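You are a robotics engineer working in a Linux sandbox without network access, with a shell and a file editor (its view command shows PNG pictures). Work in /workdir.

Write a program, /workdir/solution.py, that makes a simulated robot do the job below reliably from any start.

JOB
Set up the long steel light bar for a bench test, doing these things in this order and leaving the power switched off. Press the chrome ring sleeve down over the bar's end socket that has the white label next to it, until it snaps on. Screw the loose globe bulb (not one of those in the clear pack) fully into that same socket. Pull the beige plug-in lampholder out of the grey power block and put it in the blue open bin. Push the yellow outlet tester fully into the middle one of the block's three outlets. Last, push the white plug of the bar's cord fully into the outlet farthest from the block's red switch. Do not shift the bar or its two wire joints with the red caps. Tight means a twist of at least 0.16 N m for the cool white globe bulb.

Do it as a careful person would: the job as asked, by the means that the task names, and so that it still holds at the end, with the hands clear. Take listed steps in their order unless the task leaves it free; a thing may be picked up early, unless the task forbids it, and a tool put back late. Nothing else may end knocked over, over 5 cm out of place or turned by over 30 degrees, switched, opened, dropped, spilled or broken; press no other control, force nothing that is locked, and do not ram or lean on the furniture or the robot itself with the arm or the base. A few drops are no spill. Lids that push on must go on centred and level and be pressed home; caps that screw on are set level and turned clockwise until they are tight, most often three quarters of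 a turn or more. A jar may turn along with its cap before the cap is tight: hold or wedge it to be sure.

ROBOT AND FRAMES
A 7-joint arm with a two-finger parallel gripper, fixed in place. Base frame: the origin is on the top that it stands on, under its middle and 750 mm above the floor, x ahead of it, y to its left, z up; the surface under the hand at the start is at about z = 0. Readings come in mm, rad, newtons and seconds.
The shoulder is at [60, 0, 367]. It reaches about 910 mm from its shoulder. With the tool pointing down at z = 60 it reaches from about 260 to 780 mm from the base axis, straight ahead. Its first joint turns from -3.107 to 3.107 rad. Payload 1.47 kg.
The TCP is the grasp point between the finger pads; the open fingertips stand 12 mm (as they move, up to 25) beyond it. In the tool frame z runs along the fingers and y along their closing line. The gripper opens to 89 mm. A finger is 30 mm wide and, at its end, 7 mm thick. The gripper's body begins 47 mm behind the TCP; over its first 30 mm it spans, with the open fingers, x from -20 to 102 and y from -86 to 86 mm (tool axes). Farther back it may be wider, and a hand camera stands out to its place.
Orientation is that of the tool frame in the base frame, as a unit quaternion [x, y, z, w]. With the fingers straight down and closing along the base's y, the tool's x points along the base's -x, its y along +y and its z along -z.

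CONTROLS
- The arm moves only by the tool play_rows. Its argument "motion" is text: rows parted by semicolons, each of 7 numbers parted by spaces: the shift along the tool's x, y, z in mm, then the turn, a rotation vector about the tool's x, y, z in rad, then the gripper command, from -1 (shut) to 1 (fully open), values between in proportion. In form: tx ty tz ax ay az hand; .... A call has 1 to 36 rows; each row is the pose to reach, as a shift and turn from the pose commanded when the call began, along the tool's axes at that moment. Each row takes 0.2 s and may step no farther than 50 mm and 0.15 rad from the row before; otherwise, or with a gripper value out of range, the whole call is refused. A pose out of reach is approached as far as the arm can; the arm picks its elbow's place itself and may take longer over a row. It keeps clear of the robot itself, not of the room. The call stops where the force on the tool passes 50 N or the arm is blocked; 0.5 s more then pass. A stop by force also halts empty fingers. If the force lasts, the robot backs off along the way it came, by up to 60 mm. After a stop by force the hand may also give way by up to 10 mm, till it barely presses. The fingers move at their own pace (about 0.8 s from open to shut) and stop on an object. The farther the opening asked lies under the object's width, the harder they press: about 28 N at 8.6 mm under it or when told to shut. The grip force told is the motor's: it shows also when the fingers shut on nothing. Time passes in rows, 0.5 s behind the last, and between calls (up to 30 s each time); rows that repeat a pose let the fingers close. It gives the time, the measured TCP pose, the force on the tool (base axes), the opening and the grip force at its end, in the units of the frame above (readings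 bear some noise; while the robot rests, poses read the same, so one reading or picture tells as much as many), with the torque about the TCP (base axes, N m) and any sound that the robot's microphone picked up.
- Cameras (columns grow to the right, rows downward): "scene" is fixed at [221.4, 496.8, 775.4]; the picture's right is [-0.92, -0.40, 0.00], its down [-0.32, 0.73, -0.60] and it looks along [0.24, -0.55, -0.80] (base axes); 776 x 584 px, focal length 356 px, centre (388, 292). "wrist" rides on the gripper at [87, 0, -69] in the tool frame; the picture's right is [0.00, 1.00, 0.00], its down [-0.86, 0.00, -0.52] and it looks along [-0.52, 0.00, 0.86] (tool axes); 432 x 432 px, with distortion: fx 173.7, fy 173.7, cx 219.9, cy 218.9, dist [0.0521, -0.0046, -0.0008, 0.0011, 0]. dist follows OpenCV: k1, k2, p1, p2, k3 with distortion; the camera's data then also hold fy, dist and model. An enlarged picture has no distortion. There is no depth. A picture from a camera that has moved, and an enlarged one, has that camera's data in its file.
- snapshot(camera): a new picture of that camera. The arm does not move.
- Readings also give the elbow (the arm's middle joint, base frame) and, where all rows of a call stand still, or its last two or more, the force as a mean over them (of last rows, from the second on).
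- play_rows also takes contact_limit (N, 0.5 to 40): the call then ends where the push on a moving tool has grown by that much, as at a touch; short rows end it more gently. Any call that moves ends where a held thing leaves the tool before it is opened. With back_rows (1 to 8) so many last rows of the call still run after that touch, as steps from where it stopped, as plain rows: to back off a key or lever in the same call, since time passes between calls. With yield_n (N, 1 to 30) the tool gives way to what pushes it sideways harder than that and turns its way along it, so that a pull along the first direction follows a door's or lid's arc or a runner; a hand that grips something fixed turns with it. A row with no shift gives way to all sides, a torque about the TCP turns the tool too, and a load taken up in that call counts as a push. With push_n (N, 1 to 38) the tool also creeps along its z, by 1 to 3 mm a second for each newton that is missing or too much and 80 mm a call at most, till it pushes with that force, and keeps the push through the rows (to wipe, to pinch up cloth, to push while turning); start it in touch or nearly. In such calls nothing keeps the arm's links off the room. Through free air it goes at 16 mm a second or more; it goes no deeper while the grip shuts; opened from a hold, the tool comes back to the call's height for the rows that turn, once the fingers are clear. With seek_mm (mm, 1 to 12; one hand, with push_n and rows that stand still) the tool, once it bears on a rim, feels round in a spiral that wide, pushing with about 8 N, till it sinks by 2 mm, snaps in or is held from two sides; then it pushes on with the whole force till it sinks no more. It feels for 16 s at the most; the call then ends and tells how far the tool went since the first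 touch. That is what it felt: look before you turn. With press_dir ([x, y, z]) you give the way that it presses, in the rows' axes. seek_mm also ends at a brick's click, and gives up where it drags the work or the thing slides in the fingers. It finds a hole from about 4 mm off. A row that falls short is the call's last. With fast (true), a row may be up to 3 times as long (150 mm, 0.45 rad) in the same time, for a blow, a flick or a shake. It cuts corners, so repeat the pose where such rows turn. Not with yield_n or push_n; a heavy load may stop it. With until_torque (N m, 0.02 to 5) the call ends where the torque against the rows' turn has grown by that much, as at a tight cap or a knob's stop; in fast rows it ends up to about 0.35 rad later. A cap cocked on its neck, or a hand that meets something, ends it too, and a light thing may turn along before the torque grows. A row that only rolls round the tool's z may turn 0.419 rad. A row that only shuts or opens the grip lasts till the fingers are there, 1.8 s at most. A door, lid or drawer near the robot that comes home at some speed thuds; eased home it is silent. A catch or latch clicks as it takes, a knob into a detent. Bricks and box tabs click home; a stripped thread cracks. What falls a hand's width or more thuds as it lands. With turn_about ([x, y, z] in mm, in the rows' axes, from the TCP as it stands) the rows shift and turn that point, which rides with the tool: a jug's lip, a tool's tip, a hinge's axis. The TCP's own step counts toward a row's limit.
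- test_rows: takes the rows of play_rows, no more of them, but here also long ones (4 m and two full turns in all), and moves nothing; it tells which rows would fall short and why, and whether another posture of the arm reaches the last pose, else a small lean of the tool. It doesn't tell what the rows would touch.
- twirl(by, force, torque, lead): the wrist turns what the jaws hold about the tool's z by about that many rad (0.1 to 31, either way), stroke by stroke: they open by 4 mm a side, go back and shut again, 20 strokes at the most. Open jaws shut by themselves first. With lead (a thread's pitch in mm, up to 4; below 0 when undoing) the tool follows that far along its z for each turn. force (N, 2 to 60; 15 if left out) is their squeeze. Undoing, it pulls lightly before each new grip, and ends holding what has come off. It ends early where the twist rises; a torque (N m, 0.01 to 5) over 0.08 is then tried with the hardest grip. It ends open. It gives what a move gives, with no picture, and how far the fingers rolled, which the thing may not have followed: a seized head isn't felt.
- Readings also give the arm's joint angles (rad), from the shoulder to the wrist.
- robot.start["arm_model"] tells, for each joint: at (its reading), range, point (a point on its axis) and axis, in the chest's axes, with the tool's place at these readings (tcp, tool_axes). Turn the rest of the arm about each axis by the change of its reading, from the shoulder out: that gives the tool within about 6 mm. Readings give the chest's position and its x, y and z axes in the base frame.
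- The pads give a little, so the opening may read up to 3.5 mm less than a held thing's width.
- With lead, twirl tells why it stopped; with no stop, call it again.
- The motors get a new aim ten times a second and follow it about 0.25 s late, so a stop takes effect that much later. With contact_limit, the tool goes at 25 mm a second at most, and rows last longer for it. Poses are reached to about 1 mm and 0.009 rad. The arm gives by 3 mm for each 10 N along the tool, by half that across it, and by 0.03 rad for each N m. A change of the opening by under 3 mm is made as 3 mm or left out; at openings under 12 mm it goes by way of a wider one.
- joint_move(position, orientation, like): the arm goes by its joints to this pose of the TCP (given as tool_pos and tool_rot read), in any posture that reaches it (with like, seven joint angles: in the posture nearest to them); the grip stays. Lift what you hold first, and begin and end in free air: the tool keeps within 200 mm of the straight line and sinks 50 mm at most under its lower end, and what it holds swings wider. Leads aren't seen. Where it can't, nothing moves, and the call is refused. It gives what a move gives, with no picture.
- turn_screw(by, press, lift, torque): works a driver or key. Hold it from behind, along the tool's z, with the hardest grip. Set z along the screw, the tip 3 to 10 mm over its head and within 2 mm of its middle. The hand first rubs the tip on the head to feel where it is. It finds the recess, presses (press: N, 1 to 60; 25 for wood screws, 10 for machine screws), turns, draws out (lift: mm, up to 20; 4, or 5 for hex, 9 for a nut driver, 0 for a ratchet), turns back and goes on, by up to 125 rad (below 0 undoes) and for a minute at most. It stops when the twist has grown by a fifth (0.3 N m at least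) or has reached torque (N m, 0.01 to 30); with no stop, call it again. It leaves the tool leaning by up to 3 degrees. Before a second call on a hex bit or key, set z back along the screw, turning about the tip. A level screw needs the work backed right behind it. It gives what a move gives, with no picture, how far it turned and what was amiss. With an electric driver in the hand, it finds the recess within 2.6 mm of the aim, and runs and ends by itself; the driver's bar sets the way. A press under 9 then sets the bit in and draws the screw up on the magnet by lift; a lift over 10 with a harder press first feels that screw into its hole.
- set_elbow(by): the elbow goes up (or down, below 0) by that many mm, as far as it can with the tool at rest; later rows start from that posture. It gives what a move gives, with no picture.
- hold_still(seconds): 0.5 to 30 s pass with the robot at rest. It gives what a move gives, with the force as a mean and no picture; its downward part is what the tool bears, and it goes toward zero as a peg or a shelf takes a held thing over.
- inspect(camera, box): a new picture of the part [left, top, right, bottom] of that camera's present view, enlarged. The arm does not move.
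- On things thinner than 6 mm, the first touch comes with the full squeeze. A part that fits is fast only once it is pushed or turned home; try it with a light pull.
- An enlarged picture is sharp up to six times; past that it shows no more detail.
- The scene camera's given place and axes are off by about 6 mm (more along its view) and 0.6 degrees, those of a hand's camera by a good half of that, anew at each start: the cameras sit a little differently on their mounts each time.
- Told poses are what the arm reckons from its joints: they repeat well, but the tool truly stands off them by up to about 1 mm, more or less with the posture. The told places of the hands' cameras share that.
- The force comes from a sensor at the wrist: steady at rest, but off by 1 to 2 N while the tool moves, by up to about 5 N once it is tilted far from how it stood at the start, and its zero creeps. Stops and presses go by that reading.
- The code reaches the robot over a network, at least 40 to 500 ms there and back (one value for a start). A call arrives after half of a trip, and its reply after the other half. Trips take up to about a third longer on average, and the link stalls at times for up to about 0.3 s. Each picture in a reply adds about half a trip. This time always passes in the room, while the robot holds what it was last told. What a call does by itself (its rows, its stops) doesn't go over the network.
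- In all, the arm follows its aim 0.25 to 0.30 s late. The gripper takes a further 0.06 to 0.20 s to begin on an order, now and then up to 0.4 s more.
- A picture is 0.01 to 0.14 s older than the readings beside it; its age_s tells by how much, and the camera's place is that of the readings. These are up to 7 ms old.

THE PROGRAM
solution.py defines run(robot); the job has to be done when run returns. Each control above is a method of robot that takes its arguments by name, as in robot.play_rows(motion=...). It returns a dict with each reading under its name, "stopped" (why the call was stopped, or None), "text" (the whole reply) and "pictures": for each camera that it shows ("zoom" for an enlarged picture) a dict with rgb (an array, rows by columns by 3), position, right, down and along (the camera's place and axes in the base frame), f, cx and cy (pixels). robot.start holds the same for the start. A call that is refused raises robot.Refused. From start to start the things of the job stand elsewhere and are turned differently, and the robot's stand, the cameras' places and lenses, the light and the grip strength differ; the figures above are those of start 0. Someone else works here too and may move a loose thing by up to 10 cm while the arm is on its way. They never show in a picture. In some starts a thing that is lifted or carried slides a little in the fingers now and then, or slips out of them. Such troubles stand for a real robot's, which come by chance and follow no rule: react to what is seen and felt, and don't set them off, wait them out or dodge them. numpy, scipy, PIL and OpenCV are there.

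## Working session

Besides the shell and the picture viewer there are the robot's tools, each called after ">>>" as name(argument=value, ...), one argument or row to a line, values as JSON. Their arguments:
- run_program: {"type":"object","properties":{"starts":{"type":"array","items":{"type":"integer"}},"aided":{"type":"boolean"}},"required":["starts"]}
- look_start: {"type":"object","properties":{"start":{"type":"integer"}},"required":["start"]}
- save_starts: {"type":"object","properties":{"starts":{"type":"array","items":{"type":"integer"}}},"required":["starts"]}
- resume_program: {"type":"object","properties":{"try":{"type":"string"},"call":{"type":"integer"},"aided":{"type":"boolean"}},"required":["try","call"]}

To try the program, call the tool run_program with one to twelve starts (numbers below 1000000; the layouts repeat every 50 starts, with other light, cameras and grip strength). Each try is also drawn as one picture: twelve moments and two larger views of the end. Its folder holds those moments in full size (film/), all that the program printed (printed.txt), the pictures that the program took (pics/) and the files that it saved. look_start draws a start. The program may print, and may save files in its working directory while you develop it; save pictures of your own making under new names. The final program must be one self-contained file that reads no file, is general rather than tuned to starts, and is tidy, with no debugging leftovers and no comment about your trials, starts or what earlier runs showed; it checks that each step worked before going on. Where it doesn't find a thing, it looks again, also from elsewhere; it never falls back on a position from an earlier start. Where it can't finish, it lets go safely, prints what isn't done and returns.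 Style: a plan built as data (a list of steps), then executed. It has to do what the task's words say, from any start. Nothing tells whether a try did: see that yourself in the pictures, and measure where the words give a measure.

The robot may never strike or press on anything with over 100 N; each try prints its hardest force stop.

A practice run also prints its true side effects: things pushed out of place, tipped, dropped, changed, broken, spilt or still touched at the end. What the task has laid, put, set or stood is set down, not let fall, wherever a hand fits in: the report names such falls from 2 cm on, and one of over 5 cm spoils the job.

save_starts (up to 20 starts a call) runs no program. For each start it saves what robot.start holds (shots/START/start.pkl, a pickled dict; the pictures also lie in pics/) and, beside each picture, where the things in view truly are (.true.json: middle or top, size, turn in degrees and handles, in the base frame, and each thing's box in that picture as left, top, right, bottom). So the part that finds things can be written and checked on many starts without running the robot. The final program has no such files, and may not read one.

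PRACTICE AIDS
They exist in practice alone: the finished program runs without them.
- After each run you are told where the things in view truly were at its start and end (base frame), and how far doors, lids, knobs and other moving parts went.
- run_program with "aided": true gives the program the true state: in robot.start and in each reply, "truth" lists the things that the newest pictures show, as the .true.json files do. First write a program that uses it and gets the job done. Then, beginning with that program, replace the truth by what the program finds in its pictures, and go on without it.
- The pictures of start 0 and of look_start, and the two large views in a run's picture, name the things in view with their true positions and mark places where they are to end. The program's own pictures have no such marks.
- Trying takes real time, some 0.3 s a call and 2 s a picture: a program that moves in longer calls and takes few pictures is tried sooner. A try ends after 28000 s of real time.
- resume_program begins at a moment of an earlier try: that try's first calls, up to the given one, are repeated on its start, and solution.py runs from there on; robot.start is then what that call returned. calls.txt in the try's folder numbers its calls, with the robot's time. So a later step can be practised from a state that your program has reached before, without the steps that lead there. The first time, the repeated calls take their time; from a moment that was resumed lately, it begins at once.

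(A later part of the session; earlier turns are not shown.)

```bash
cd /workdir; cat src/6_job*
```

```text
# ---------------------------------------------------------------- the job

def tester_hold(angle, tips, roll=0.0, side=-1, penalty=0.0):
    """A hold of the tester; rolled by a quarter turn, it goes across its thinner way."""
    width = 27 if 45 < roll % 180 < 135 else 31
    return flat_hold(angle, side, tips, width, width + 22, roll, penalty)


def moving_holds(angle, tips, roll=0.0):
    """Holds of the tester from above, tilted by more or less."""
    return [tester_hold(angle + tilt, tips, roll + lean, side, abs(tilt) / 15 + abs(lean) / 4)
            for tilt in (0, 15, -15, 30, -30) for side in (1, -1) for lean in (0, 15, -15)]


def tight_holds(pose, axis):
    """Holds from above, across one of its axes, for a tester that has fallen in among other things."""
    width, across, holds = (71, 31, 27)[axis], pose.R[:, axis], []
    middle = pose(TESTER.spot * (axis > 0))
    if abs(across[2]) < 0.7:
        for side, tilt, aside in grid((1, -1), (0, 20, -20), (0, 10, -10) + (20, -20, 28, -28) * (axis > 0)):
            R = axes_from(side * across, np.cross(side * across, -UP))[:, [0, 2, 1]] * (1, 1, -1)
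            tool = Pose(middle + aside * R[:, 0], turn(across, tilt) @ R).backed(tip_length(width))
            holds.append(Hold(pose.inverse() @ tool, width, width + 8, 0.0, abs(tilt) / 20 + abs(aside) / 10))
    return holds


def plug_hold(side, pitch, roll):
    """A hold of the plug from above. Where it leans aside, the lower finger keeps close to the plug, off the cord."""
    height = abs(roll) / 7 + abs(pitch) / 4 - 5
    hold = flat_hold(pitch - 90, side, (0, height), 23, 31, roll, abs(roll) / 8 + abs(pitch) / 15 + (side < 0))
    return hold._replace(pose=hold.pose.moved((0, roll / 5, 0)))


def in_outlet(y, front, facing):
    """The pose, in the block's frame, of a thing whose point `front` is pushed home onto an outlet."""
    return Pose((0, y, 0), axes_from(np.array([facing, 0.0, 0.0]), -UP)) @ Pose(-np.array(front))


SLEEVE_HOLDS = round_holds(11, 49.5, 66, tilts=(0, 10, 20, 30))
BULB_HOLDS = round_holds(5, 76.5, FULL_OPENING, squeeze=70)
LAMPHOLDER_HOLDS = round_holds(-11, 35, 52, tilts=(0, 10, -10, 20, -20, 30, -30))
SLEEVE_RUN_UP = 50.0
SLEEVE_FOLLOW_THROUGH = 25.0, 31.0      # of the first push, and of any further one
BULB_PITCH = 3.6
BULB_LEAST_TURN = 6.0       # rad; its thread is about twice as long
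BULB_TWIST = 0.26           # N m; well over what counts as tight

# What goes into an outlet has to be taken aslant, and the tester from lying label down. For each way
# that such a thing may lie: the holds that bring it on, how it then lies (None: it is ready to
# go in), and holds that only move it to where the arm can reach those.
TESTER_TURNS = {
    LABEL_DOWN: ([tester_hold(29, (-4, -1.5))], None, moving_holds(-90, (-12, -3), 180)),
    ON_ITS_END: ([tester_hold(123, (-16, -1.5))], LABEL_DOWN, moving_holds(180, (-16, 0))),
    LEANING_BACK: ([tester_hold(133, (-14, -1.5))], LABEL_DOWN, moving_holds(195, (-16, 0))),
    LEANING_OVER: ([tester_hold(118, (-16, -1.5))], LABEL_DOWN, moving_holds(165, (-16, 0))),
    **{rest: ([tester_hold(-147, (-16, 1.5), roll)], ON_ITS_END, moving_holds(-90, (-12, -3), roll))
       for rest, roll in ((LABEL_UP, 0), (ON_ONE_SIDE, -90), (ON_OTHER_SIDE, 90))},
}
PLUG_FROM_ABOVE = [plug_hold(*choice)
                   for choice in grid((1, -1), (0, 12, -12, 24, -24), (0, 7, -7, 14, -14, 19, -19))]
PLUG_ASLANT = flat_hold(-31, 1, (4.5, 9.5), 23, 34)
PLUG_TURNS = {PLUG.rests[0]: ([PLUG_ASLANT], None, PLUG_FROM_ABOVE)}

# seat: its pose when home, in the block's frame; lead: from where it is brought there; prongs: their length;
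# back: how far its back lies behind its origin; opening: that of the fingers as they come down on its back.
Insert = namedtuple("Insert", "thing turns seat lead prongs back opening")
TESTER_INSERT = Insert(TESTER, TESTER_TURNS, in_outlet(0, (17.5, 0, -2.5), -1), (0, 0, HOVER), 18.5, 36, 0)
PLUG_INSERT = Insert(PLUG, PLUG_TURNS, in_outlet(OUTLET_PITCH, (9, 0, 0), 1), (110, 190, 35), 16, 25, 30)
OUTLET_TRIES = [(-0.6, 0.3), (3, 0), (-4, 0), (-1, 1.5), (1.5, -1.5), (-2, -1)]     # where to begin feeling for it

# The cord runs round the red caps and under their wires, so it has to be drawn out low and from slack.
# The crossing is given as (x, y, heading) in the bar's frame, the places to park from the table under the block.
PLUG_CROSSING = [(-148, 123, 34), (-80, 91, 74), (10, 81, 84), (90, 80, 70), (165, 72, 58)]
PLUG_PARKS = [(230, 340), (200, 315), (250, 375), (165, 290), (200, 400)]
PLUG_LIFT = 25.0
CORD_WIDTH = 4.9
CORD_LEANS = 0, 18, -18, 33, -33
CAP_SHIFT = 20.0            # the red caps count as shifted from this distance on


class Job(Bench):
    """The steps of the job. Each raises Trouble unless it has seen or felt that it worked."""

    def __init__(self, robot):
        super().__init__(robot)
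        self.follow_through = SLEEVE_FOLLOW_THROUGH[0]
        self.screwed = 0.0      # rad that the bulb has been turned by
        self.caps = None        # where the two red caps lay before the cord was touched

    # Getting to know the bench

    def survey(self):
        """Finds the block from high above."""
        views = []
        self.room.put("things", Pose(), (150, -900, 0), (900, 900, 130))
        self.room.put("shelf", Pose(), (400, -900, 640), (900, 250, 900))
        self.arm.line(self.arm.pose.raised(min(0.0, 260 - self.arm.pose.p[2])))
        sweep = [-50, 10, 65] if azimuth_of(self.arm.pose.p) < 10 else [65, 10, -50]
        for azimuth in [*sweep, 90, 40, -20, -80]:
            try:
                self.overlook(azimuth)
            except OutOfReach:
                continue
            views.append(self.eye.wide())
            if len(views) >= 3 and (block := search_block(views)).score > 0.4:
                self.set_block(block.pose)
                return self.room.put("things", self.floor, (90, -420, 0), (320, 720, 100))
        raise Trouble("the power block is not to be found")

    def set_block(self, pose):
        self.block, self.floor = pose, standing(*pose.p[:2], 0, pose.yaw)
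        for name, solid in FURNITURE.items():
            self.room.put(name, self.floor, *solid)
        self.note(LAMPHOLDER, LAMPHOLDER.rests[0].moved(self.floor([0, -OUTLET_PITCH, 0])))

    def set_bar(self, pose):
        self.bar = pose
        self.room.put("bar", pose, (-53, -23.5, -RIM_HEIGHT), (53, 460, 20 - RIM_HEIGHT))
        self.room.put("socket", pose, (-8, -8, -RIM_HEIGHT), (8, 8, -10), 10)
        self.room.put("other sockets", pose, (-10, 137, -RIM_HEIGHT), (10, 440, -10), 10)

    def by_bar(self, x, y, height=0.0):
        """A point given in the bar's frame, at a height over the table."""
        return self.bar([x, y, height - RIM_HEIGHT])

    def learn_mount(self):
        """Looks at the two free outlets from five sides, which fixes their place and the camera's mount."""
        middle, views, poses = self.block([0, OUTLET_PITCH / 2, 0]), [], []
        for distance, slant, swing in (260, 20, 0), (190, 30, 70), (170, 10, 0), (190, 30, -70), (260, 35, 130):
            try:
                self.look_at(middle, distance, slant, swing)
            except OutOfReach:
                continue
            view = self.eye.zoom(middle, 60)
            match = fit(OUTLETS, [view], poses[-1] if poses else self.block, (12, 12, 2, 0, 0, 2), 1.5)[0]
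            if match.score > 0.4:
                views.append(view), poses.append(match.pose)
        if len(views) < 3:
            raise Trouble("the outlets are not clearly seen")
        self.eye.mount, block = calibrate(OUTLETS, views, poses, BLOCK_TOP)
        self.set_block(block)

    def find_bar(self):
        """Finds the bar's labelled end from above, and makes sure of it from nearer by."""
        for _ in self.lookouts(self.floor([40, 480, 0]), RIM_HEIGHT):
            guess = search_bar(self.eye.wide(), self.on_bench)
            if guess.score > 0.25:
                for view in self.views_of(guess.pose([0, 50, 0]), 260, 130):
                    match = fit(BAR, [view], guess.pose, (10, 10, 0, 0, 0, 8), 2)[0]
                    if match.score > 0.38:
                        return self.set_bar(match.pose)
        raise Trouble("the light bar is not to be found")

    def find_loose_things(self):
        """Finds what stands about, so that the hand can go low round it."""
        self.find(BIN, self.floor([200, -30, 0]))
        self.find(TESTER, self.floor([100, 150, 0]))
        self.find(BULB, self.by_bar(120, -120))
        self.room.remove("things")

    def find_socket(self):
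        """The exact place of the labelled socket, from close above."""
        for view in self.views_of(self.bar.p, 190, 45):
            match = fit(SOCKET, [view], self.bar, (15, 15, 0, 0, 0, 0), 1.5)[0]
            if match.score > 0.3:
                return self.set_bar(match.pose)
        raise Trouble("the socket is not clearly seen")

    def fetch(self, thing, holds, near, then=lambda grasp: []):
        """Finds a thing and takes hold of it, following it if it is moved meanwhile."""
        for _ in range(4):
            self.find(thing, near)
            try:
                return self.pick(thing, holds, then)
            except Moved as trouble:
                print(f"Looking again: {trouble}.")
                across = self.hold.pose.R[:, 1]
                holds = [hold._replace(penalty=hold.penalty + abs(hold.pose.R[:, 1] @ across)) for hold in holds]
        raise Trouble(f"the {thing.name} could not be taken")

    # The sleeve and the bulb

    def press_sleeve(self):
        arm = self.arm
        if self.stands_in(SLEEVE, Pose(self.bar.p + 2.5 * UP)):
            self.pick(SLEEVE, SLEEVE_HOLDS)
            self.lift()
        elif not self.load:
            self.find_socket()
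            self.fetch(SLEEVE, SLEEVE_HOLDS, self.bar.p)
            self.lift()
        seat = self.carry([(0, pose) for pose in turned(Pose(self.bar.p + 2.5 * UP))], skip=["socket", "bar"])
        self.line_up(seat, 26)
        arm.listen()
        self.sink_into(seat, 1.5)
        if not arm.heard("snap"):
            # The snap takes more force than the fingers can keep up, so the push is a brisk one.
            over = arm.pose
            arm.line(over.raised(SLEEVE_RUN_UP), stride=10)
            self.check_hold()
            arm.nudge(-(SLEEVE_RUN_UP + self.follow_through) * UP, fast=True)
            self.follow_through = SLEEVE_FOLLOW_THROUGH[1]
            arm.line(over.raised(arm.pose.p[2] - over.p[2]), stride=10)     # undoes the bar's creep under the load
        if not arm.heard("snap"):
            raise BadHold("the sleeve did not snap on")
        self.let_go()
        self.note(SLEEVE, seat)

    def set_bulb(self):
        if self.stands_in(BULB, Pose(self.bar.p + 40 * UP)):
            return
        if not self.load:
            self.find_socket()
            self.fetch(BULB, BULB_HOLDS, self.bar.p)
            self.lift()
        seat = self.carry([(0, pose) for pose in turned(Pose(self.bar.p + 44.5 * UP))])
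        self.line_up(seat, 25)
        self.sink_into(seat, 2)
        self.arm.nudge(-UP)
        self.screw(min(2.5, 2.7 - self.arm.q[6]), 0.2, until_torque=0.1)
        self.let_go()

    def tighten_bulb(self):
        arm, backed_off = self.arm, False
        self.note(BULB, Pose(np.r_[self.bar.p[:2], self.places[BULB.name].p[2]]))
        grasps = turned(Pose(self.places[BULB.name].p + 5 * UP, pointing_down(0)))
        arm.grip(FULL_OPENING)
        grasp = arm.approach([(0, [taking(grasp)], grasp) for grasp in grasps], FULL_OPENING, [BULB.name])
        arm.line(grasp, stride=10, touch=5)
        for _ in range(12):
            if self.stroke(3.6) < BULB_TWIST:
                continue
            if self.screwed > BULB_LEAST_TURN or backed_off:
                break
            backed_off = True       # tight so soon, it sits askew on the thread
            for _ in range(2):
                self.stroke(-max(0.5, min(3.6, self.screwed + 0.5)))
        else:
            raise Trouble("the bulb does not get tight")
        self.room.put(BULB.name, self.places[BULB.name], *BULB.bulk[:2], 46)    # the least push would shift the bar
        arm.line(arm.pose.raised(100), stride=25)

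    def stroke(self, angle):
        """Takes a new grip on the bulb and turns it by so many rad, or till it is tight; gives the twist."""
        arm, bulb = self.arm, self.places[BULB.name]
        self.roll(-1.8 * np.sign(angle) - arm.q[6], 0.4)
        arm.settle(Pose(bulb.p + 5 * UP, pointing_down(arm.pose.yaw)))
        if arm.grip(70) < 73:
            raise Trouble("the bulb is not in the socket")
        idle, before = arm.moment[2], self.screwed
        if angle > 0:
            arm.nudge(-0.8 * UP)
            stopped = self.screw(angle, 0.12, until_torque=0.1)
            while stopped and arm.q[6] < 2.8 and abs(arm.moment[2] - idle) < BULB_TWIST:
                self.screw(0.05, 0.05)
        else:
            self.screw(angle, 0.12)
        self.note(BULB, bulb.raised((before - self.screwed) * BULB_PITCH / (2 * np.pi)))
        twist = abs(arm.moment[2] - idle)
        arm.grip(FULL_OPENING)
        return twist

    def roll(self, angle, stride, lead=0.0, **options):
        """Turns the tool about its own axis by so many rad, going down a thread of this lead."""
        angles = np.linspace(0, angle, int(abs(angle) / stride - 1e-6) + 2)[1:]
        return self.arm.play([(0, 0, a * lead / (2 * np.pi), 0, 0, a) for a in angles], **options)

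    def screw(self, angle, stride, **options):
        """Turns the bulb down its thread; tells whether that was stopped."""
        before = self.arm.q[6]
        stopped = self.roll(angle, stride, BULB_PITCH, **options)
        self.screwed += self.arm.q[6] - before
        return stopped

    # The lampholder

    def bin_lampholder(self):
        arm = self.arm
        place = self.find(BIN, self.floor([200, -30, 0]))
        if not self.load:
            self.pull_lampholder()
        tools = [(abs(aside) / 20, Pose(place.p - 25 * UP, pointing_down(place.yaw + flip + aside)))
                 for flip in (0, 180) for aside in (0, 15, -15)]
        seat = self.carry([(cost, tool @ self.held) for cost, tool in tools], skip=[BIN.name])
        if self.eye.zoom(place.p, 115).share_within(BLUE, place(grid((-60, 60), (-88, 88), (-75, 0)))) < 0.86:
            raise Trouble("the bin has moved")
        arm.line(self.tool_for(seat).raised(20), stride=10, touch=4)
        if self.touch_down(seat, beyond=20) > 20:
            raise Trouble("the lampholder met the bin's rim")
        self.let_go()

    def pull_lampholder(self):
        arm, place = self.arm, self.places[LAMPHOLDER.name]
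        self.pick(LAMPHOLDER, LAMPHOLDER_HOLDS)
        arm.listen()
        arm.line(arm.pose.raised(40), stride=20)
        if not arm.heard("pop"):
            self.let_go()
            self.note(LAMPHOLDER, place)
            raise Trouble("the lampholder did not come out")
< truncated lines 303-387 >
....sign(tool.R[2, 0]) * tool.R[:, 0] * (tilt != 0))
                if insert.opening == 0 or azimuth % 180:
                    play = tool.moved(-15 * level(azimuth_of(tool.p)))
                    options.append((abs(tilt) / 16, [[tool.raised(70), tool, play]], tool))
            arm.grip(insert.opening)
            tool = arm.approach(options, insert.opening, [insert.thing.name])
            arm.settle(tool.raised(70))
            arm.line(tool.raised(clearance), stride=10, touch=4)
            arm.grip(0)
            if arm.line(tool.raised(-3), stride=2, touch=3):
                for effort in partial(arm.press, 37), arm.wiggle, partial(arm.add_load, 0.6):
                    effort()
                    if arm.heard("snap") or arm.reply["stopped"]:
                        break
                arm.add_load(-1)
            else:
                self.forget(insert.thing)
            arm.grip(insert.opening)
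            arm.line(tool.raised(70), stride=15)
        if not arm.heard("snap"):
            raise Trouble(f"the {insert.thing.name} did not snap in")
        self.note(insert.thing, seat)
        arm.listen()

    # The cord

    def cap_corners(self):
        """The near and the far corner of what the two red caps cover, in the bar's frame; the caps may touch."""
        point = self.by_bar(-78, 204, 8)
        for view in self.views_of(point, 280, 130, slant=0):
            if caps := view.patch_points(RED, point, 110)[:2]:
                corners = np.percentile(self.bar.local(np.vstack(caps))[:, :2], (3, 97), axis=0)
                if norm(corners[1] - corners[0]) > 32:      # more than one cap's length
                    return corners
        raise Trouble("the red caps are not to be seen")

    def note_caps(self):
        self.caps = self.cap_corners()

    def cap_shifts(self):
        """How the near and the far cap have shifted, in the bar's frame."""
        if self.caps is None:
            raise Trouble("it is not known where the red caps lay")
        return self.cap_corners() - self.caps

    def check_caps(self):
        shift = norm(self.cap_shifts(), axis=1).max()
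        if shift > CAP_SHIFT:
            raise Trouble(f"a red cap is seen {shift:.0f} mm from its place")

    def lay(self, rest, next_holds=()):
        """The plug is towed to its place: its cord, if lifted, would lift the wires and their caps."""
        if self.load is not PLUG:
            return super().lay(rest, next_holds)

        def retaking(pose):
            return [taking(pose @ standing(0, 0, yaw=spring) @ PLUG_ASLANT.pose) for spring in (0, -10, -20)]

        def towing(pose):
            round_bulb = self.by_bar(160, -20, PLUG_LIFT) + self.tool_for(pose).p - pose.p * (1, 1, 0)
            return curve(arm.pose, [round_bulb] * int(along > 0), self.tool_for(pose).raised(PLUG_LIFT))

        arm, (across, along, _) = self.arm, self.bar.local(self.arm.pose.p)
        if along > 0 and across < 50:       # not yet over the bar, it has no slack
            return self.leave_plug()
        parks = [(i / 3 + abs(aside) / 40, self.floor @ standing(x, y, yaw=90 + aside) @ rest)
                 for i, (x, y) in enumerate(PLUG_PARKS) for aside in (0, 10, -10, 20, -20, 40, -40)]
        parks = [(cost + self.wear(pose), pose) for cost, pose in parks]
        try:
            options = [(cost, [[arm.pose, *towing(pose), *leaving(self.tool_for(pose))[1:]], *retaking(pose)], pose)
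                       for cost, pose in parks]
            pose = arm.choose(options, self.hold.opening)[0]
            self.tow(towing(pose))
        except OutOfReach:
            pose = self.carry(parks, retaking)
        self.set_down(pose)

    def free_plug(self):
        """Where the robot's stand leaves no room to grasp the plug, draws it away with the fingertips on its top."""
        arm = self.arm
        for _ in range(3):
            top = self.find(PLUG, self.by_bar(*PLUG_CROSSING[0][:2])).p + 8 * UP
            lack = 82 - self.room.gap_to("stand", top)
            if lack < 14:
                return
            tools = [(abs(tilt) / 15, Pose(top, pointing_down(azimuth, tilt)).backed(tip_length(0)))
                     for azimuth, tilt in grid(range(0, 360, 30), (0, 10, -10, 20, -20))]
            arm.grip(0)
            tool = arm.approach([(cost, [[tool.raised(HOVER), tool]], tool) for cost, tool in tools], 0, [PLUG.name])
            arm.line(tool.raised(12), stride=15)
            arm.line(tool.raised(-3), stride=2, touch=3)
            arm.line(arm.pose.moved(lack * level(azimuth_of(top)) - UP), stride=4)
            arm.line(arm.pose.raised(HOVER), stride=15)
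        raise Trouble("the plug stays close to the robot's stand")

    def cross_bar(self):
        """Takes the plug low over the bar, to the side from which the cord can be drawn out."""
        def clearance(tool):
            beside_stand = self.room.gap_to("stand", tool(hand_points(31))).min()
            return min(arm.hand_gap(tool, 31, [PLUG.name]), 7) + min(beside_stand, 15)

        @lru_cache(maxsize=None)
        def passing(x, y, heading):
            return max((arm.leant(self.by_bar(x, y + aside, 33), pointing_down(self.bar.yaw + heading))
                        for aside in range(0, 21, 4)), key=clearance)

        def crossing(grasp):
            flip = 180 * (grasp.R[:, 0] @ self.places[PLUG.name].R[:, 0] < 0)
            ahead = [stop for stop in PLUG_CROSSING[:-1] if stop[0] > self.bar.local(grasp.p)[0] + 20]
            return [passing(x, y, heading + flip) for x, y, heading in [*ahead, PLUG_CROSSING[-1]]]

        arm, higher = self.arm, 12 if self.load else 0      # after being held up on the way
        if not self.load:
            self.fetch(PLUG, PLUG_FROM_ABOVE, self.by_bar(*PLUG_CROSSING[0][:2]), crossing)
        self.lift(higher or PLUG_LIFT)
        self.tow([stop.raised(higher) for stop in crossing(arm.pose)])
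        self.leave_plug()

    def leave_plug(self):
        carried = self.arm.pose @ self.held
        self.set_down(Pose(np.r_[carried.p[:2], PLUG.rests[0].p[2]], carried.R))

    def pay_out(self, far):
        """Carries cord out beyond the red caps till its loop lies at y = far, so that the plug draws on slack."""
        reached, carried = 0.0, False
        for _ in range(5):
            before, reached = reached, self.loop_end()
            lack = far - reached
            if lack < 18 or carried and reached < before + 8:       # far enough, or as far as it will go
                return
            options = [way for strand in self.strands() for way in self.cord_ways(strand, min(90 + 1.3 * lack, 230))]
            carried = self.carry_cord(*self.arm.approach(options, 36))
        raise Trouble("the cord does not stay out")

    def strands(self, slant=0):
        """Places to take the outer strand of the cord's loop, which runs about this far aslant of the bar."""
        middle = self.by_bar(-245, 115)
        self.look_at(middle, 280, slant=0)
        view = self.eye.zoom(middle, 140)
        guesses = [Pose(self.by_bar(-255, y), self.bar.R @ turn(UP, slant)) for y in range(40, 215, 25)]
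        matches = [fit(CORD, [view], guess, (110, 0, 0, 0, 0, 50), 2, axes=self.bar.R)[0] for guess in guesses]
        return [pose for pose, score in matches if score > 0.42 and self.room.gap_to("stand", pose.p) > 25]

    def loop_end(self):
        """How far along the bar the cord's loop reaches."""
        middle = self.by_bar(-145, 320)
        guess = Pose(middle, self.bar.R @ turn(UP, 90))
        for view in self.views_of(middle, 280, 140, slant=0):
            strand = fit(CORD, [view], guess, (0, 130, 0, 0, 0, 50), 2, axes=self.bar.R)[0]
            if strand.score > 0.35:
                return self.bar.local(strand.pose.p)[1]
        raise Trouble("the cord's loop is not clearly seen")

    def cord_ways(self, strand, wanted):
        """Options for taking the cord at a place and carrying it about the wanted distance along its loop."""
        arm, options, (x, y, _) = self.arm, [], self.bar.local(strand.p)
        for flip, lean, end_y in grid((0, 180), CORD_LEANS, (290, 270, 250, 230)):
            R = pointing_down(strand.yaw + 90 + flip)
            grasp = arm.leant(strand.p, R, R[:, 1], lean)
            stops = [(min(max(x + 20, 0.5 * x - 115), -190), (y + end_y) / 2, 88), (0.45 * x - 78, end_y, 72)]
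            way = [arm.leant(self.by_bar(x, y, 32), pointing_down(self.bar.yaw + heading + flip))
                   for x, y, heading in stops]
            way.append(way[-1].raised(-24))
            cost = (abs(np.hypot(stops[1][0] - x, end_y - y) - wanted) + 290 - end_y) / 30 + abs(lean) / 12
            options.append((cost, [[grasp.raised(80), grasp, *way, way[-1].raised(100)]], (grasp, way)))
        return options

    def carry_cord(self, grasp, way):
        """Takes the cord and lays it down at the end of a way; tells whether it stayed in the fingers."""
        arm = self.arm
        arm.grip(36)
        arm.line(grasp.raised(15), stride=20)
        arm.line(grasp.raised(-6), stride=2, touch=3)
        arm.nudge(0.7 * UP)
        arm.grip(0)
        for pose in [arm.pose.raised(20), *way]:
            if abs(arm.width - CORD_WIDTH) > 2.5 or arm.line(pose, stride=15):
                break
        carried = arm.pose.is_like(way[-1])
        arm.grip(36)
        arm.line(arm.pose.raised(100), stride=25)
        return carried

    def draw_cord(self):
        """Draws the slack through under the wires by taking the plug halfway to the block."""
        if not self.load:
            self.fetch(PLUG, PLUG_FROM_ABOVE, self.by_bar(*PLUG_CROSSING[-1][:2]))
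            self.lift(PLUG_LIFT)
        self.lay(PLUG.rests[0])

    def ease_cord(self):
        """The paid-out loop bends the cord's end against the near red cap, so it is eased back, a little at a time."""
        for _ in range(5):
            near, far = self.cap_shifts()[:, 1]
            excess = near + min(far, 0)     # once the loop bears on the far cap, that one gives way as well
            if excess < 5:
                return
            strands = self.strands(slant=30)[2:]        # close to its end, the cord would drag the caps along
            options = [way for strand in strands for way in self.easing_ways(strand, min(4 * excess, 35))]
            self.carry_cord(*self.arm.approach(options, 36))

    def easing_ways(self, strand, distance):
        """Options for taking the cord at a place and pushing it toward its end, or more toward the bar."""
        arm, options = self.arm, []
        for flip, lean, veer in grid((0, 180), CORD_LEANS, (0, 20, 40)):
            R, shift = pointing_down(strand.yaw + 90 + flip), distance * level(self.bar.yaw - 50 + veer)
            grasp = arm.leant(strand.p, R, R[:, 1], lean)
            end = arm.leant(strand.p + shift, turn(UP, -veer / 3) @ R, R[:, 1], lean)
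            way = [end.raised(10), end.raised(3)]
            cost = abs(self.bar.local(strand.p)[1] - 165) / 30 + abs(lean) / 12 + veer / 15
            options.append((cost, [[grasp.raised(80), grasp, *way, end.raised(100)]], (grasp, way)))
        return options

    # Ending, and getting out of trouble

    def stand_clear(self):
        self.arm.grip(60)
        self.overlook(0)

    def recover(self, afresh):
        """After trouble: brings the hand up; to begin afresh, lays down what it holds."""
        arm = self.arm
        del arm.refused[:-2]
        if not self.still_held():
            arm.line(arm.pose.raised(max(0.0, 170 - arm.pose.p[2])), stride=15)
            return
        carried = (arm.pose @ self.held).p
        low = self.load is PLUG and self.room.gap_to("block", carried) > 60
        arm.line(arm.pose.raised(max(0.0, (8 + PLUG_LIFT if low else 110) - carried[2])), stride=10)
        if self.load is TESTER or afresh and self.load is not LAMPHOLDER:
            self.lay(rest_of(self.load, self.places[self.load.name]))

    def give_up(self):
        """Sets down what the hand holds, at worst right where it is, and lifts the hand."""
        with suppress(Trouble):
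            if self.still_held():
                self.lay(rest_of(self.load, self.places[self.load.name]))
        with suppress(Trouble):
            if self.still_held():
                self.arm.line(self.arm.pose.raised(-self.arm.pose.p[2]), stride=10, touch=3)
                self.let_go()
        with suppress(Trouble):
            self.recover(False)


# needed: whether the plan has to end when the step fails.
Step = namedtuple("Step", "title action tries needed", defaults=[True])


def build_plan(job):
    return [
        Step("find the power block", job.survey, 2),
        Step("measure the outlets", job.learn_mount, 2),
        Step("find the light bar", job.find_bar, 2),
        Step("find the bin, the tester and the bulb", job.find_loose_things, 2),
        Step("press the sleeve onto the labelled socket", job.press_sleeve, 8),
        Step("set the bulb in that socket", job.set_bulb, 6),
        Step("screw the bulb tight", job.tighten_bulb, 3),
        Step("move the lampholder from the block to the bin", job.bin_lampholder, 6),
        Step("push the tester into the middle outlet", partial(job.plug_in, TESTER_INSERT), 8),
        Step("note where the red caps lie", job.note_caps, 2, needed=False),
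        Step("make room round the plug", job.free_plug, 2, needed=False),
        Step("bring the plug across the bar", job.cross_bar, 5),
        Step("pay out slack cord", partial(job.pay_out, 350), 3, needed=False),
        Step("draw the cord halfway", job.draw_cord, 5),
        Step("pay out more cord", partial(job.pay_out, 385), 3, needed=False),
        Step("push the plug into the outlet farthest from the switch", partial(job.plug_in, PLUG_INSERT), 8),
        Step("ease the slack cord back", job.ease_cord, 2, needed=False),
        Step("leave the red caps where they were", job.check_caps, 2, needed=False),
        Step("take the hand away", job.stand_clear, 2, needed=False),
    ]


def carry_out(job, step):
    """Does a step, with its further tries; tells whether it is done."""
    for attempt in range(step.tries):
        try:
            step.action()
            return True
        except Trouble as trouble:
            print(f"While trying to {step.title}: {trouble}.")
            afresh = isinstance(trouble, BadHold) or attempt % 3 == 2
        try:
            job.recover(afresh)
        except Trouble as trouble:
            print(f"While clearing up: {trouble}.")
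    return False


def run(robot):
    job, undone = Job(robot), []
    plan = build_plan(job)
    for index, step in enumerate(plan):
        if carry_out(job, step):
            continue
        if step.needed:
            job.give_up()
            undone += plan[index:]
            break
        undone.append(step)
    print("Not done: " + "; ".join(step.title for step in undone) if undone else "The job is done.")
```

```bash
cd /workdir; sed -n 300,392p src/6_job.py; cat t60.py; cat t61.py; cat off.py; cat hooks.py
```

```text
            self.let_go()
            self.note(LAMPHOLDER, place)
            raise Trouble("the lampholder did not come out")
        self.lift(40)

    # The tester and the plug

    def plug_in(self, insert):
        seat = self.block @ insert.seat
        if not self.stands_in(insert.thing, seat):
            if not self.load:
                self.make_ready(insert)
            self.carry([(0, seat.raised(insert.prongs - 6))], skip=["block", TESTER.name],
                       lead=self.block.R @ insert.lead)
            self.start_in_outlet(insert)
        self.press_home(insert)

    def make_ready(self, insert):
        """Takes and lays down a thing till it can be lifted in the hold from which it goes in."""
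        thing = insert.thing
        for _ in range(9):
            rest = rest_of(thing, self.find(thing, self.floor([150, 250, 0])))
            try:
                goal = self.take_up(insert, rest)
            except Moved as trouble:
                print(f"Looking again: {trouble}.")
                continue
            self.lift(PLUG_LIFT if thing is PLUG else HOVER)
            if goal is None:
                return
            self.lay(goal, insert.turns[goal][0])
        raise Trouble(f"the {thing.name} could not be taken in the right hold")

    def take_up(self, insert, rest):
        """Takes a thing in the most useful hold that is within reach; gives the rest to lay it in next."""
        thing, (holds, goal, moving) = insert.thing, insert.turns[rest]
        choices = [(holds, goal, []), (moving, rest, [])]
        if thing is TESTER:
            choices += [(tight_holds(self.places[thing.name], axis), rest, ["pen"]) for axis in (1, 2, 0)]
        for holds, goal, skip in choices:
            if holds:
                with suppress(OutOfReach):
                    self.pick(thing, holds, skip=skip)
                    return goal
        raise OutOfReach(f"the {thing.name} is out of the fingers' reach")

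    def start_in_outlet(self, insert):
        """Puts the held thing's prongs into an outlet, far enough for it to stand there."""
        arm, seat = self.arm, self.block @ insert.seat
        self.line_up(seat, insert.prongs + 6)
        arm.listen()
        for shift in OUTLET_TRIES:
            aim = seat.moved(self.block.R[:, :2] @ shift)
            self.slide_over(aim)
            height = self.touch_down(aim, force=3, beyond=0)
            if height > insert.prongs - 4:
                touched = arm.pose.p[2]
                arm.play(np.zeros((3, 6)), push_n=10, seek_mm=4, press_dir=(-UP @ arm.pose.R).tolist())
                height += arm.pose.p[2] - touched
            if height <= insert.prongs - 4:
                arm.press(13)
                arm.add_load(-0.9)
                if self.is_caught():
                    return self.let_go()
            arm.line(self.tool_for(aim).raised(insert.prongs + 6), stride=6)
            self.check_hold()
            self.follow_slide()
        raise BadHold(f"the {self.load.name} did not find the slots")

    def is_caught(self):
        """Whether the held thing's prongs are in the slots, which then hold it from both sides."""
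        places = []
        for shift in 2.5, -5, 2.5:
            self.arm.nudge(shift * self.block.R[:, 1])
            places.append(self.arm.pose.p)
        return norm(places[1] - places[0]) < 2

    def press_home(self, insert):
        """Presses with the fingertips on the back of a thing that stands in an outlet till it snaps in."""
        arm, seat = self.arm, self.block @ insert.seat
        if not arm.heard("snap"):
            back = seat([-insert.back, 0, 0])
            clearance = self.places[insert.thing.name].p[2] - seat.p[2] + 4
            options = []
            for azimuth, tilt in grid(range(0, 360, 90), (0, 8, -8, 16, -16, 24, -24)):
                tool = Pose(back, pointing_down(self.block.yaw + azimuth, tilt)).backed(tip_length(0))
                if insert.opening == 0:
                    tool = tool.moved(15 * np.sign(tool.R[2, 0]) * tool.R[:, 0] * (tilt != 0))
                if insert.opening == 0 or azimuth % 180:
                    play = tool.moved(-15 * level(azimuth_of(tool.p)))
                    options.append((abs(tilt) / 16, [[tool.raised(70), tool, play]], tool))
            arm.grip(insert.opening)
            tool = arm.approach(options, insert.opening, [insert.thing.name])
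from off import *
j=job('103',4); a=j.arm; k=a.kin
print('shoulder',k.shoulder,'bar',j.bar.p,'range',np.array(a.robot.start['arm_model']['range'])[3])
for q4 in (2.9,2.95,3.0,3.03,3.06,3.1,3.2,3.3):
    q=np.array([0,0,0,q4,0,1,0]); T,P,A=k.forward(q); print(q4,'wrist dist %.0f'%norm(P[4]-P[1]), '%.0f'%norm(T.backed(247).p-k.shoulder))
for z in (44,70,100,120,145,180,220):
    for tilt in (0,10,20):
        out=[]
        for yaw in range(0,360,45):
            az=azimuth_of(j.bar.p-k.shoulder)
            R=turn(np.cross(UP,level(az)),tilt)@pointing_down(yaw)
            p=Pose(np.r_[j.bar.p[:2],z],R); qs=k.postures(p)
            out.append('%s/%.0f'%('%.2f'%qs[0][3] if qs else '-',a.hand_gap(p,70,['socket','bar'])))
        print(z,tilt,'w%.0f'%norm(p.backed(247).p-k.shoulder),*out)
from off import *
j=job('103',4); a=j.arm; k=a.kin
az=azimuth_of(j.bar.p-k.shoulder)
for z in (230,130):
    p=Pose(np.r_[j.bar.p[:2],z],pointing_down(az)); why(j,[p],66)
    for q in k.postures(p): print(q, {n:round(float(a.link_gap(q,[m for m in j.room.solids if m not in(n,'table','stand')]))) for n in j.room.solids if n!='column'})
# offline Job rebuilt from a saved step state
import pickle,glob,time,numpy as np
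from lib import *
np.set_printoptions(precision=2,suppress=True,linewidth=200)
def _dec(v):
    if isinstance(v, tuple) and len(v) == 3 and isinstance(v[0], str) and v[0] == 'Pose': return Pose(v[1], v[2])
    if isinstance(v, dict): return {k: _dec(x) for k, x in v.items()}
    if type(v) in (tuple, list): return type(v)(_dec(x) for x in v)
    return v
class R: Refused=RuntimeError
def job(run,step):
    S=pickle.load(open(sorted(glob.glob('runs/'+run+'*'))[0]+'/states.pkl','rb'))[step]
    for p in S['start']['pictures'].values(): p['rgb']=np.zeros((432,432,3),np.uint8)
    r=R(); r.start=S['start']; j=Job(r); vars(j).update(_dec(S['job'])); j.room.solids.clear(); j.room.solids.update(_dec(S['solids'])); j.eye.mount=_dec(S['mount']); return j
def why(j,path,opening,skip=()):
    a=j.arm
    for p in path:
        gs={n:a.hand_gap(p,opening,[m for m in j.room.solids if m not in (n,'table')]) for n in j.room.solids if n not in (*skip,'table')}
        n=min(gs,key=gs.get); qs=a.kin.postures(p)
        print(p.p,'wrist %.0f'%norm(p.backed(247).p-a.kin.shoulder),n,'%.0f'%gs[n],[(q.round(1).tolist(),round(a.link_gap(q,skip))) for q in qs[:2]])
RESUME=b'eJzlWXt0FNUd3iXZkKSBilKgCGVPjTTSzbJJyBIeMiNBRlgIkADlFeLs7uzOksnOMjPLJgRqCCjQDkVksBqV2mK0gZ4jRz1SKjpTWsC+KObwEIUSnqIIRLSFtjmld+be2Qchu7P8wfG094/cuY/f/b77/X73tWnK3LJhmElLK6UC0RyUXKNFCy+QnCCpFb15gQ2FKK9UIWYKVL0gzas1m0xCoI4aa3XYHbkCyzI1IZYfa104qqTUXmqzFhYXOe2jbdYSp9NeWg07cKwAOoD+NmuR+seB/lTnetigQHqEGh/LeSi9T6y5jq2jgkL3ej8XAKy4mkjAK9BjrWVl9rJcXyDoB1VoJIe9KHcJGwgKVjLoZyiVYKHDXlYMmIG8qFQdqLjMabMW2x1lxdqwo0pVesWOErWytKyoOpdi3GwEWI4uVZFH2ctsVqdzlB20eGiKF6xg4gEhwAZ1gurI6sxHa1PTupD1GvbCItTucDggWrVNM9KKuiioDs0U1FZXS0B3oLZEmFASs3XNpWqpgMAby7RqQqkd4FMTgS+7qNVQqCcQX+upD0BgnegjWqN/UGKfBIck2t2mexZ0UMp+fRIcJhH43BItiXnxXpMIbPfzamoR8+J9pw0vf7bs/bfGzLuHkH8HbQmsfXr7F23//oTATa9dfemNwr4E9lruw6Ftx3IJ7EtsxeVNNE/gma1nq64fPE6JFs2ZULNKBRLE70ND4WuUP4P0F0rsm+jZxJnJiB7QuBPNLM7Nal+1e1RfeYTzzKUh5YUxIbRmvbabH6jby6j3oygxh+TqaupYL8Voq7MXKSBtIq97s8YcBdoM+1FOr7+ZgTZT7n1u3Q030KbNsnJg82GgTb5Q9ZMvpwNtxp882jEtS9Vm+JYt//kIaMMBoSmdv5LNTtr00LqnCRx9aLwUU/Hcm7/91ikwYsORc9tWf4/qua+8/eCVb45/8zyB5zy6x7wtODJZ33+tDXxuO0eB2o+apvgaa3roC1iG1JjQWeIVPYabkeYJTSgE8DzN8wTODYEhACNkP1pMA5A1zklxzREUN4ovBwVE8A/ah6HmxjGwNrZk3W2wmRIzyfpANJKSxIIWSZ9smHFqnHcBgZ0Hy4D58aTEOcq7D/auYdutBLan73unXsEuENjV1n4vdoSvQ+uOjYsK/r53I4Fdmv/moRVr3ibk1lVZ+SdH3g+bP50yq7ltcx4hn1IGqxFLyMey/iFN5pth8+n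MVayJPgGsv63BROMaNuNudXF2xa2dWBRn8UzAC9fLepgoMUPwhNCGNg6Jp6sjd+jbSI62ocWvNTm61kraRjjmFJOEjJChBHrt7ddaMpZhMTsU8AhhDoCpa83Ce6ggpX1mR3cHcUAwXBdqsNd4WI6y14UZIUByHNkgiXk1HAX2Ul7gwh5B2iyJFq2nJPYOemGXzZLL9KRUbnZLa6VKqcBldmU8KdHTRYtXaAhRqkkvX5m0fh1szRDN46WKioqpN0HS/rhMguReXz6oRduTpuKaWM41uKZe+WpcAs1gZQf8tCDR0+gZKho9Kx5rPrB+8RcP7O5ae0FuiahfF2RdCc0608tGgkmMm3bhzWcOnJDhICewG1VnW1/4/UUZQpMMG/Qnse7nHP9u5bOnsY3nrg1rZ0/LTP3yVlv5OWht9oFTgtsNT4NennpQqsc1ZqDUoLahkoX0UzU8ODp2wcUgZnB+t1QRFi0RLsALtzisZzaajMfDUL4HahWt/EijQRkLy4dcOuMcgeTrxPSyIRmXO3dM+MHCSxhZPMcxoq0Eu7x1vO1wSwdmTEa9N4QcLKPRNGj1BKTe1iIDiVi7QtvGkIi1i1DJp5b0npleVbjuiBaIWLBw4oSLx3+1HXtsZtcg/hgnQ+Sp8sjgNvMeSyWWEEMWeFyJWRzpDZDgI+Yw13713KYjFeFwWMxYwrrhQnMzrKcW3HtmsjyVZN7VU95pyzjpx1/t9F5zRjilcNgbocjMSZrDbmPlynhKs3vsWf6hd7puXsVGPGGWWy4vikY8KmN6uylp6tS8sxZMx8ewLCfRrxpnGq/PXWSa4SaT81x8ac+poYcZ/NBJ/nDVfR64wJTUin614d59P993Fas6MKdlxqr3ojwrYRnT23tieFNLV3WeWSGG9KBdN5ch60I0y3ip5NSbO4+dPHrKj3d27XjZ+dMwlBifnZK6LlEqCQ1LHAgm5Xk2//mdhR31+LWmP+Z8sE+APJXKlDxfGDrQuxVItDR719ZFe1dHJUZlTG83KrEALq0pJN3/1ksP26il+HP+xcNmbSYhVdP3U1Jd1v/GP0+0XZH/Kn+orJ7eHqWKypjeblDSTHeYcScl6qrs//pnEXA6vN8xZPG+HXBgpeIu+z4sZjJkwAsuJuBVFOB5Svvs62MZho3UCDTHhv3qy2cMNAMvaw9HRUCv2Msu00OGePXoyuJZcENC9w6BdDOUVJBMgZ643V0FUvDDf6Yk5Kb5Sg/8Eq3whBzNKiqaAOT2sEy4LmhEogoc3pZ2wyDpXHaXgyRdFzYYkahbmqDNyjUZaKP+lBP0/g9Ej9WtaDleq6TgF2/V8TiOrGBumo/fGj05DOXT3vuCAZXwBYgFhX8tVbpNuoMA2rkBBtB3gDy52s03fX2U/xN9LDxNMT5Nml30uykJKH4cCqRvgmt62oESgl+EVmD/0ssaATV+MyMkwxjGb2q8Bd+QADp+3GYcxc92c6SnlhJ44xpwiRweX5mWBijFa9DbQ4KLFyUYpgA2VkjlmTuSYTm0wsMxCuDM5zjwDjDKoFOAY70cwO+EwUaYK81xgaBelY07gYQjZK9H+A1GnKBbOTYlWLm8Kj54NdKG8Z8OoRH6pzN/BwpfcGOGNo/G5p+n4tuspIdjeePBuJOHIzVNTicS7kG/ReA13Xn0gTzclBChqKBxIkvRUOPSIrIcCbKgO5GMUBrw+Bykw9x04HEddjbKS2Lw39AuuF4usIwyvix0GiYhLRrIDU36KwWL0qBbDe8JGDTG2XSgARR0QBUiPikG3a5CH6E/Tg1drCTkTdMM3fuK8cQcEtag96rQ++g/pT4QpiLI0TBXJhmBbpqKZr0CCV+qdLuV86x6LEhGiZisSkJujIjJiifm+ZqVK1ddiKxAU5wV8uCNE8mHBKxorzNIJB8p0diNCN2hQp+lPzXsDGU2yivTcoa+COPi4IoK/QV9PfWsJyL5HSi3GZr1RATpQLktFv1dKvTNJRazyZT+vWzCHT180MSHC+A1bqljw0Eh6Q8HJm7BrEEDD2DhVee3Lxh8Re4Yuur+71ryeoKOXlmvDH9kovpjyqEjnZfLlzwor8x+xYxnueStz3xY6wg9iP36h099rrZ3bvrlvJ15NuyDJ6Z9/JXFhfX/zVra2c8mZ0SsD8f9GNObBRt1IOiP/Vs0bP8vUOWNrw=='
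FIRST=4
LAST=4
def _exp(self):
    arm = self.arm; arm.kin.high[3] = 3.16; arm.grip(66)
    az = azimuth_of(self.bar.p - arm.kin.shoulder)
    for yaw in (0, 90, 180, 270):
        top = Pose(np.r_[self.bar.p[:2], 230], pointing_down(az + yaw))
        try:
            self.go([(0, top)])
        except Trouble as t:
            print(yaw, t); continue
        r = arm.robot.test_rows(motion='0 0 40 0 0 0 0.5; 0 0 80 0 0 0 0.5; 0 0 120 0 0 0 0.5; 0 0 160 0 0 0 0.5; -20 0 160 0 0 0 0.5')
        try:
            for z in (180, 130, 100, 75): arm.line(Pose(np.r_[self.bar.p[:2], z], top.R), stride=20)
            arm.line(top)
        except Trouble as t:
            print(yaw, t)
    for z in (130, 75):
        try: self.go([(0, Pose(np.r_[self.bar.p[:2], z], pointing_down(az)))])
        except Trouble as t: print(z, t)
_Job.press_sleeve = _exp
```

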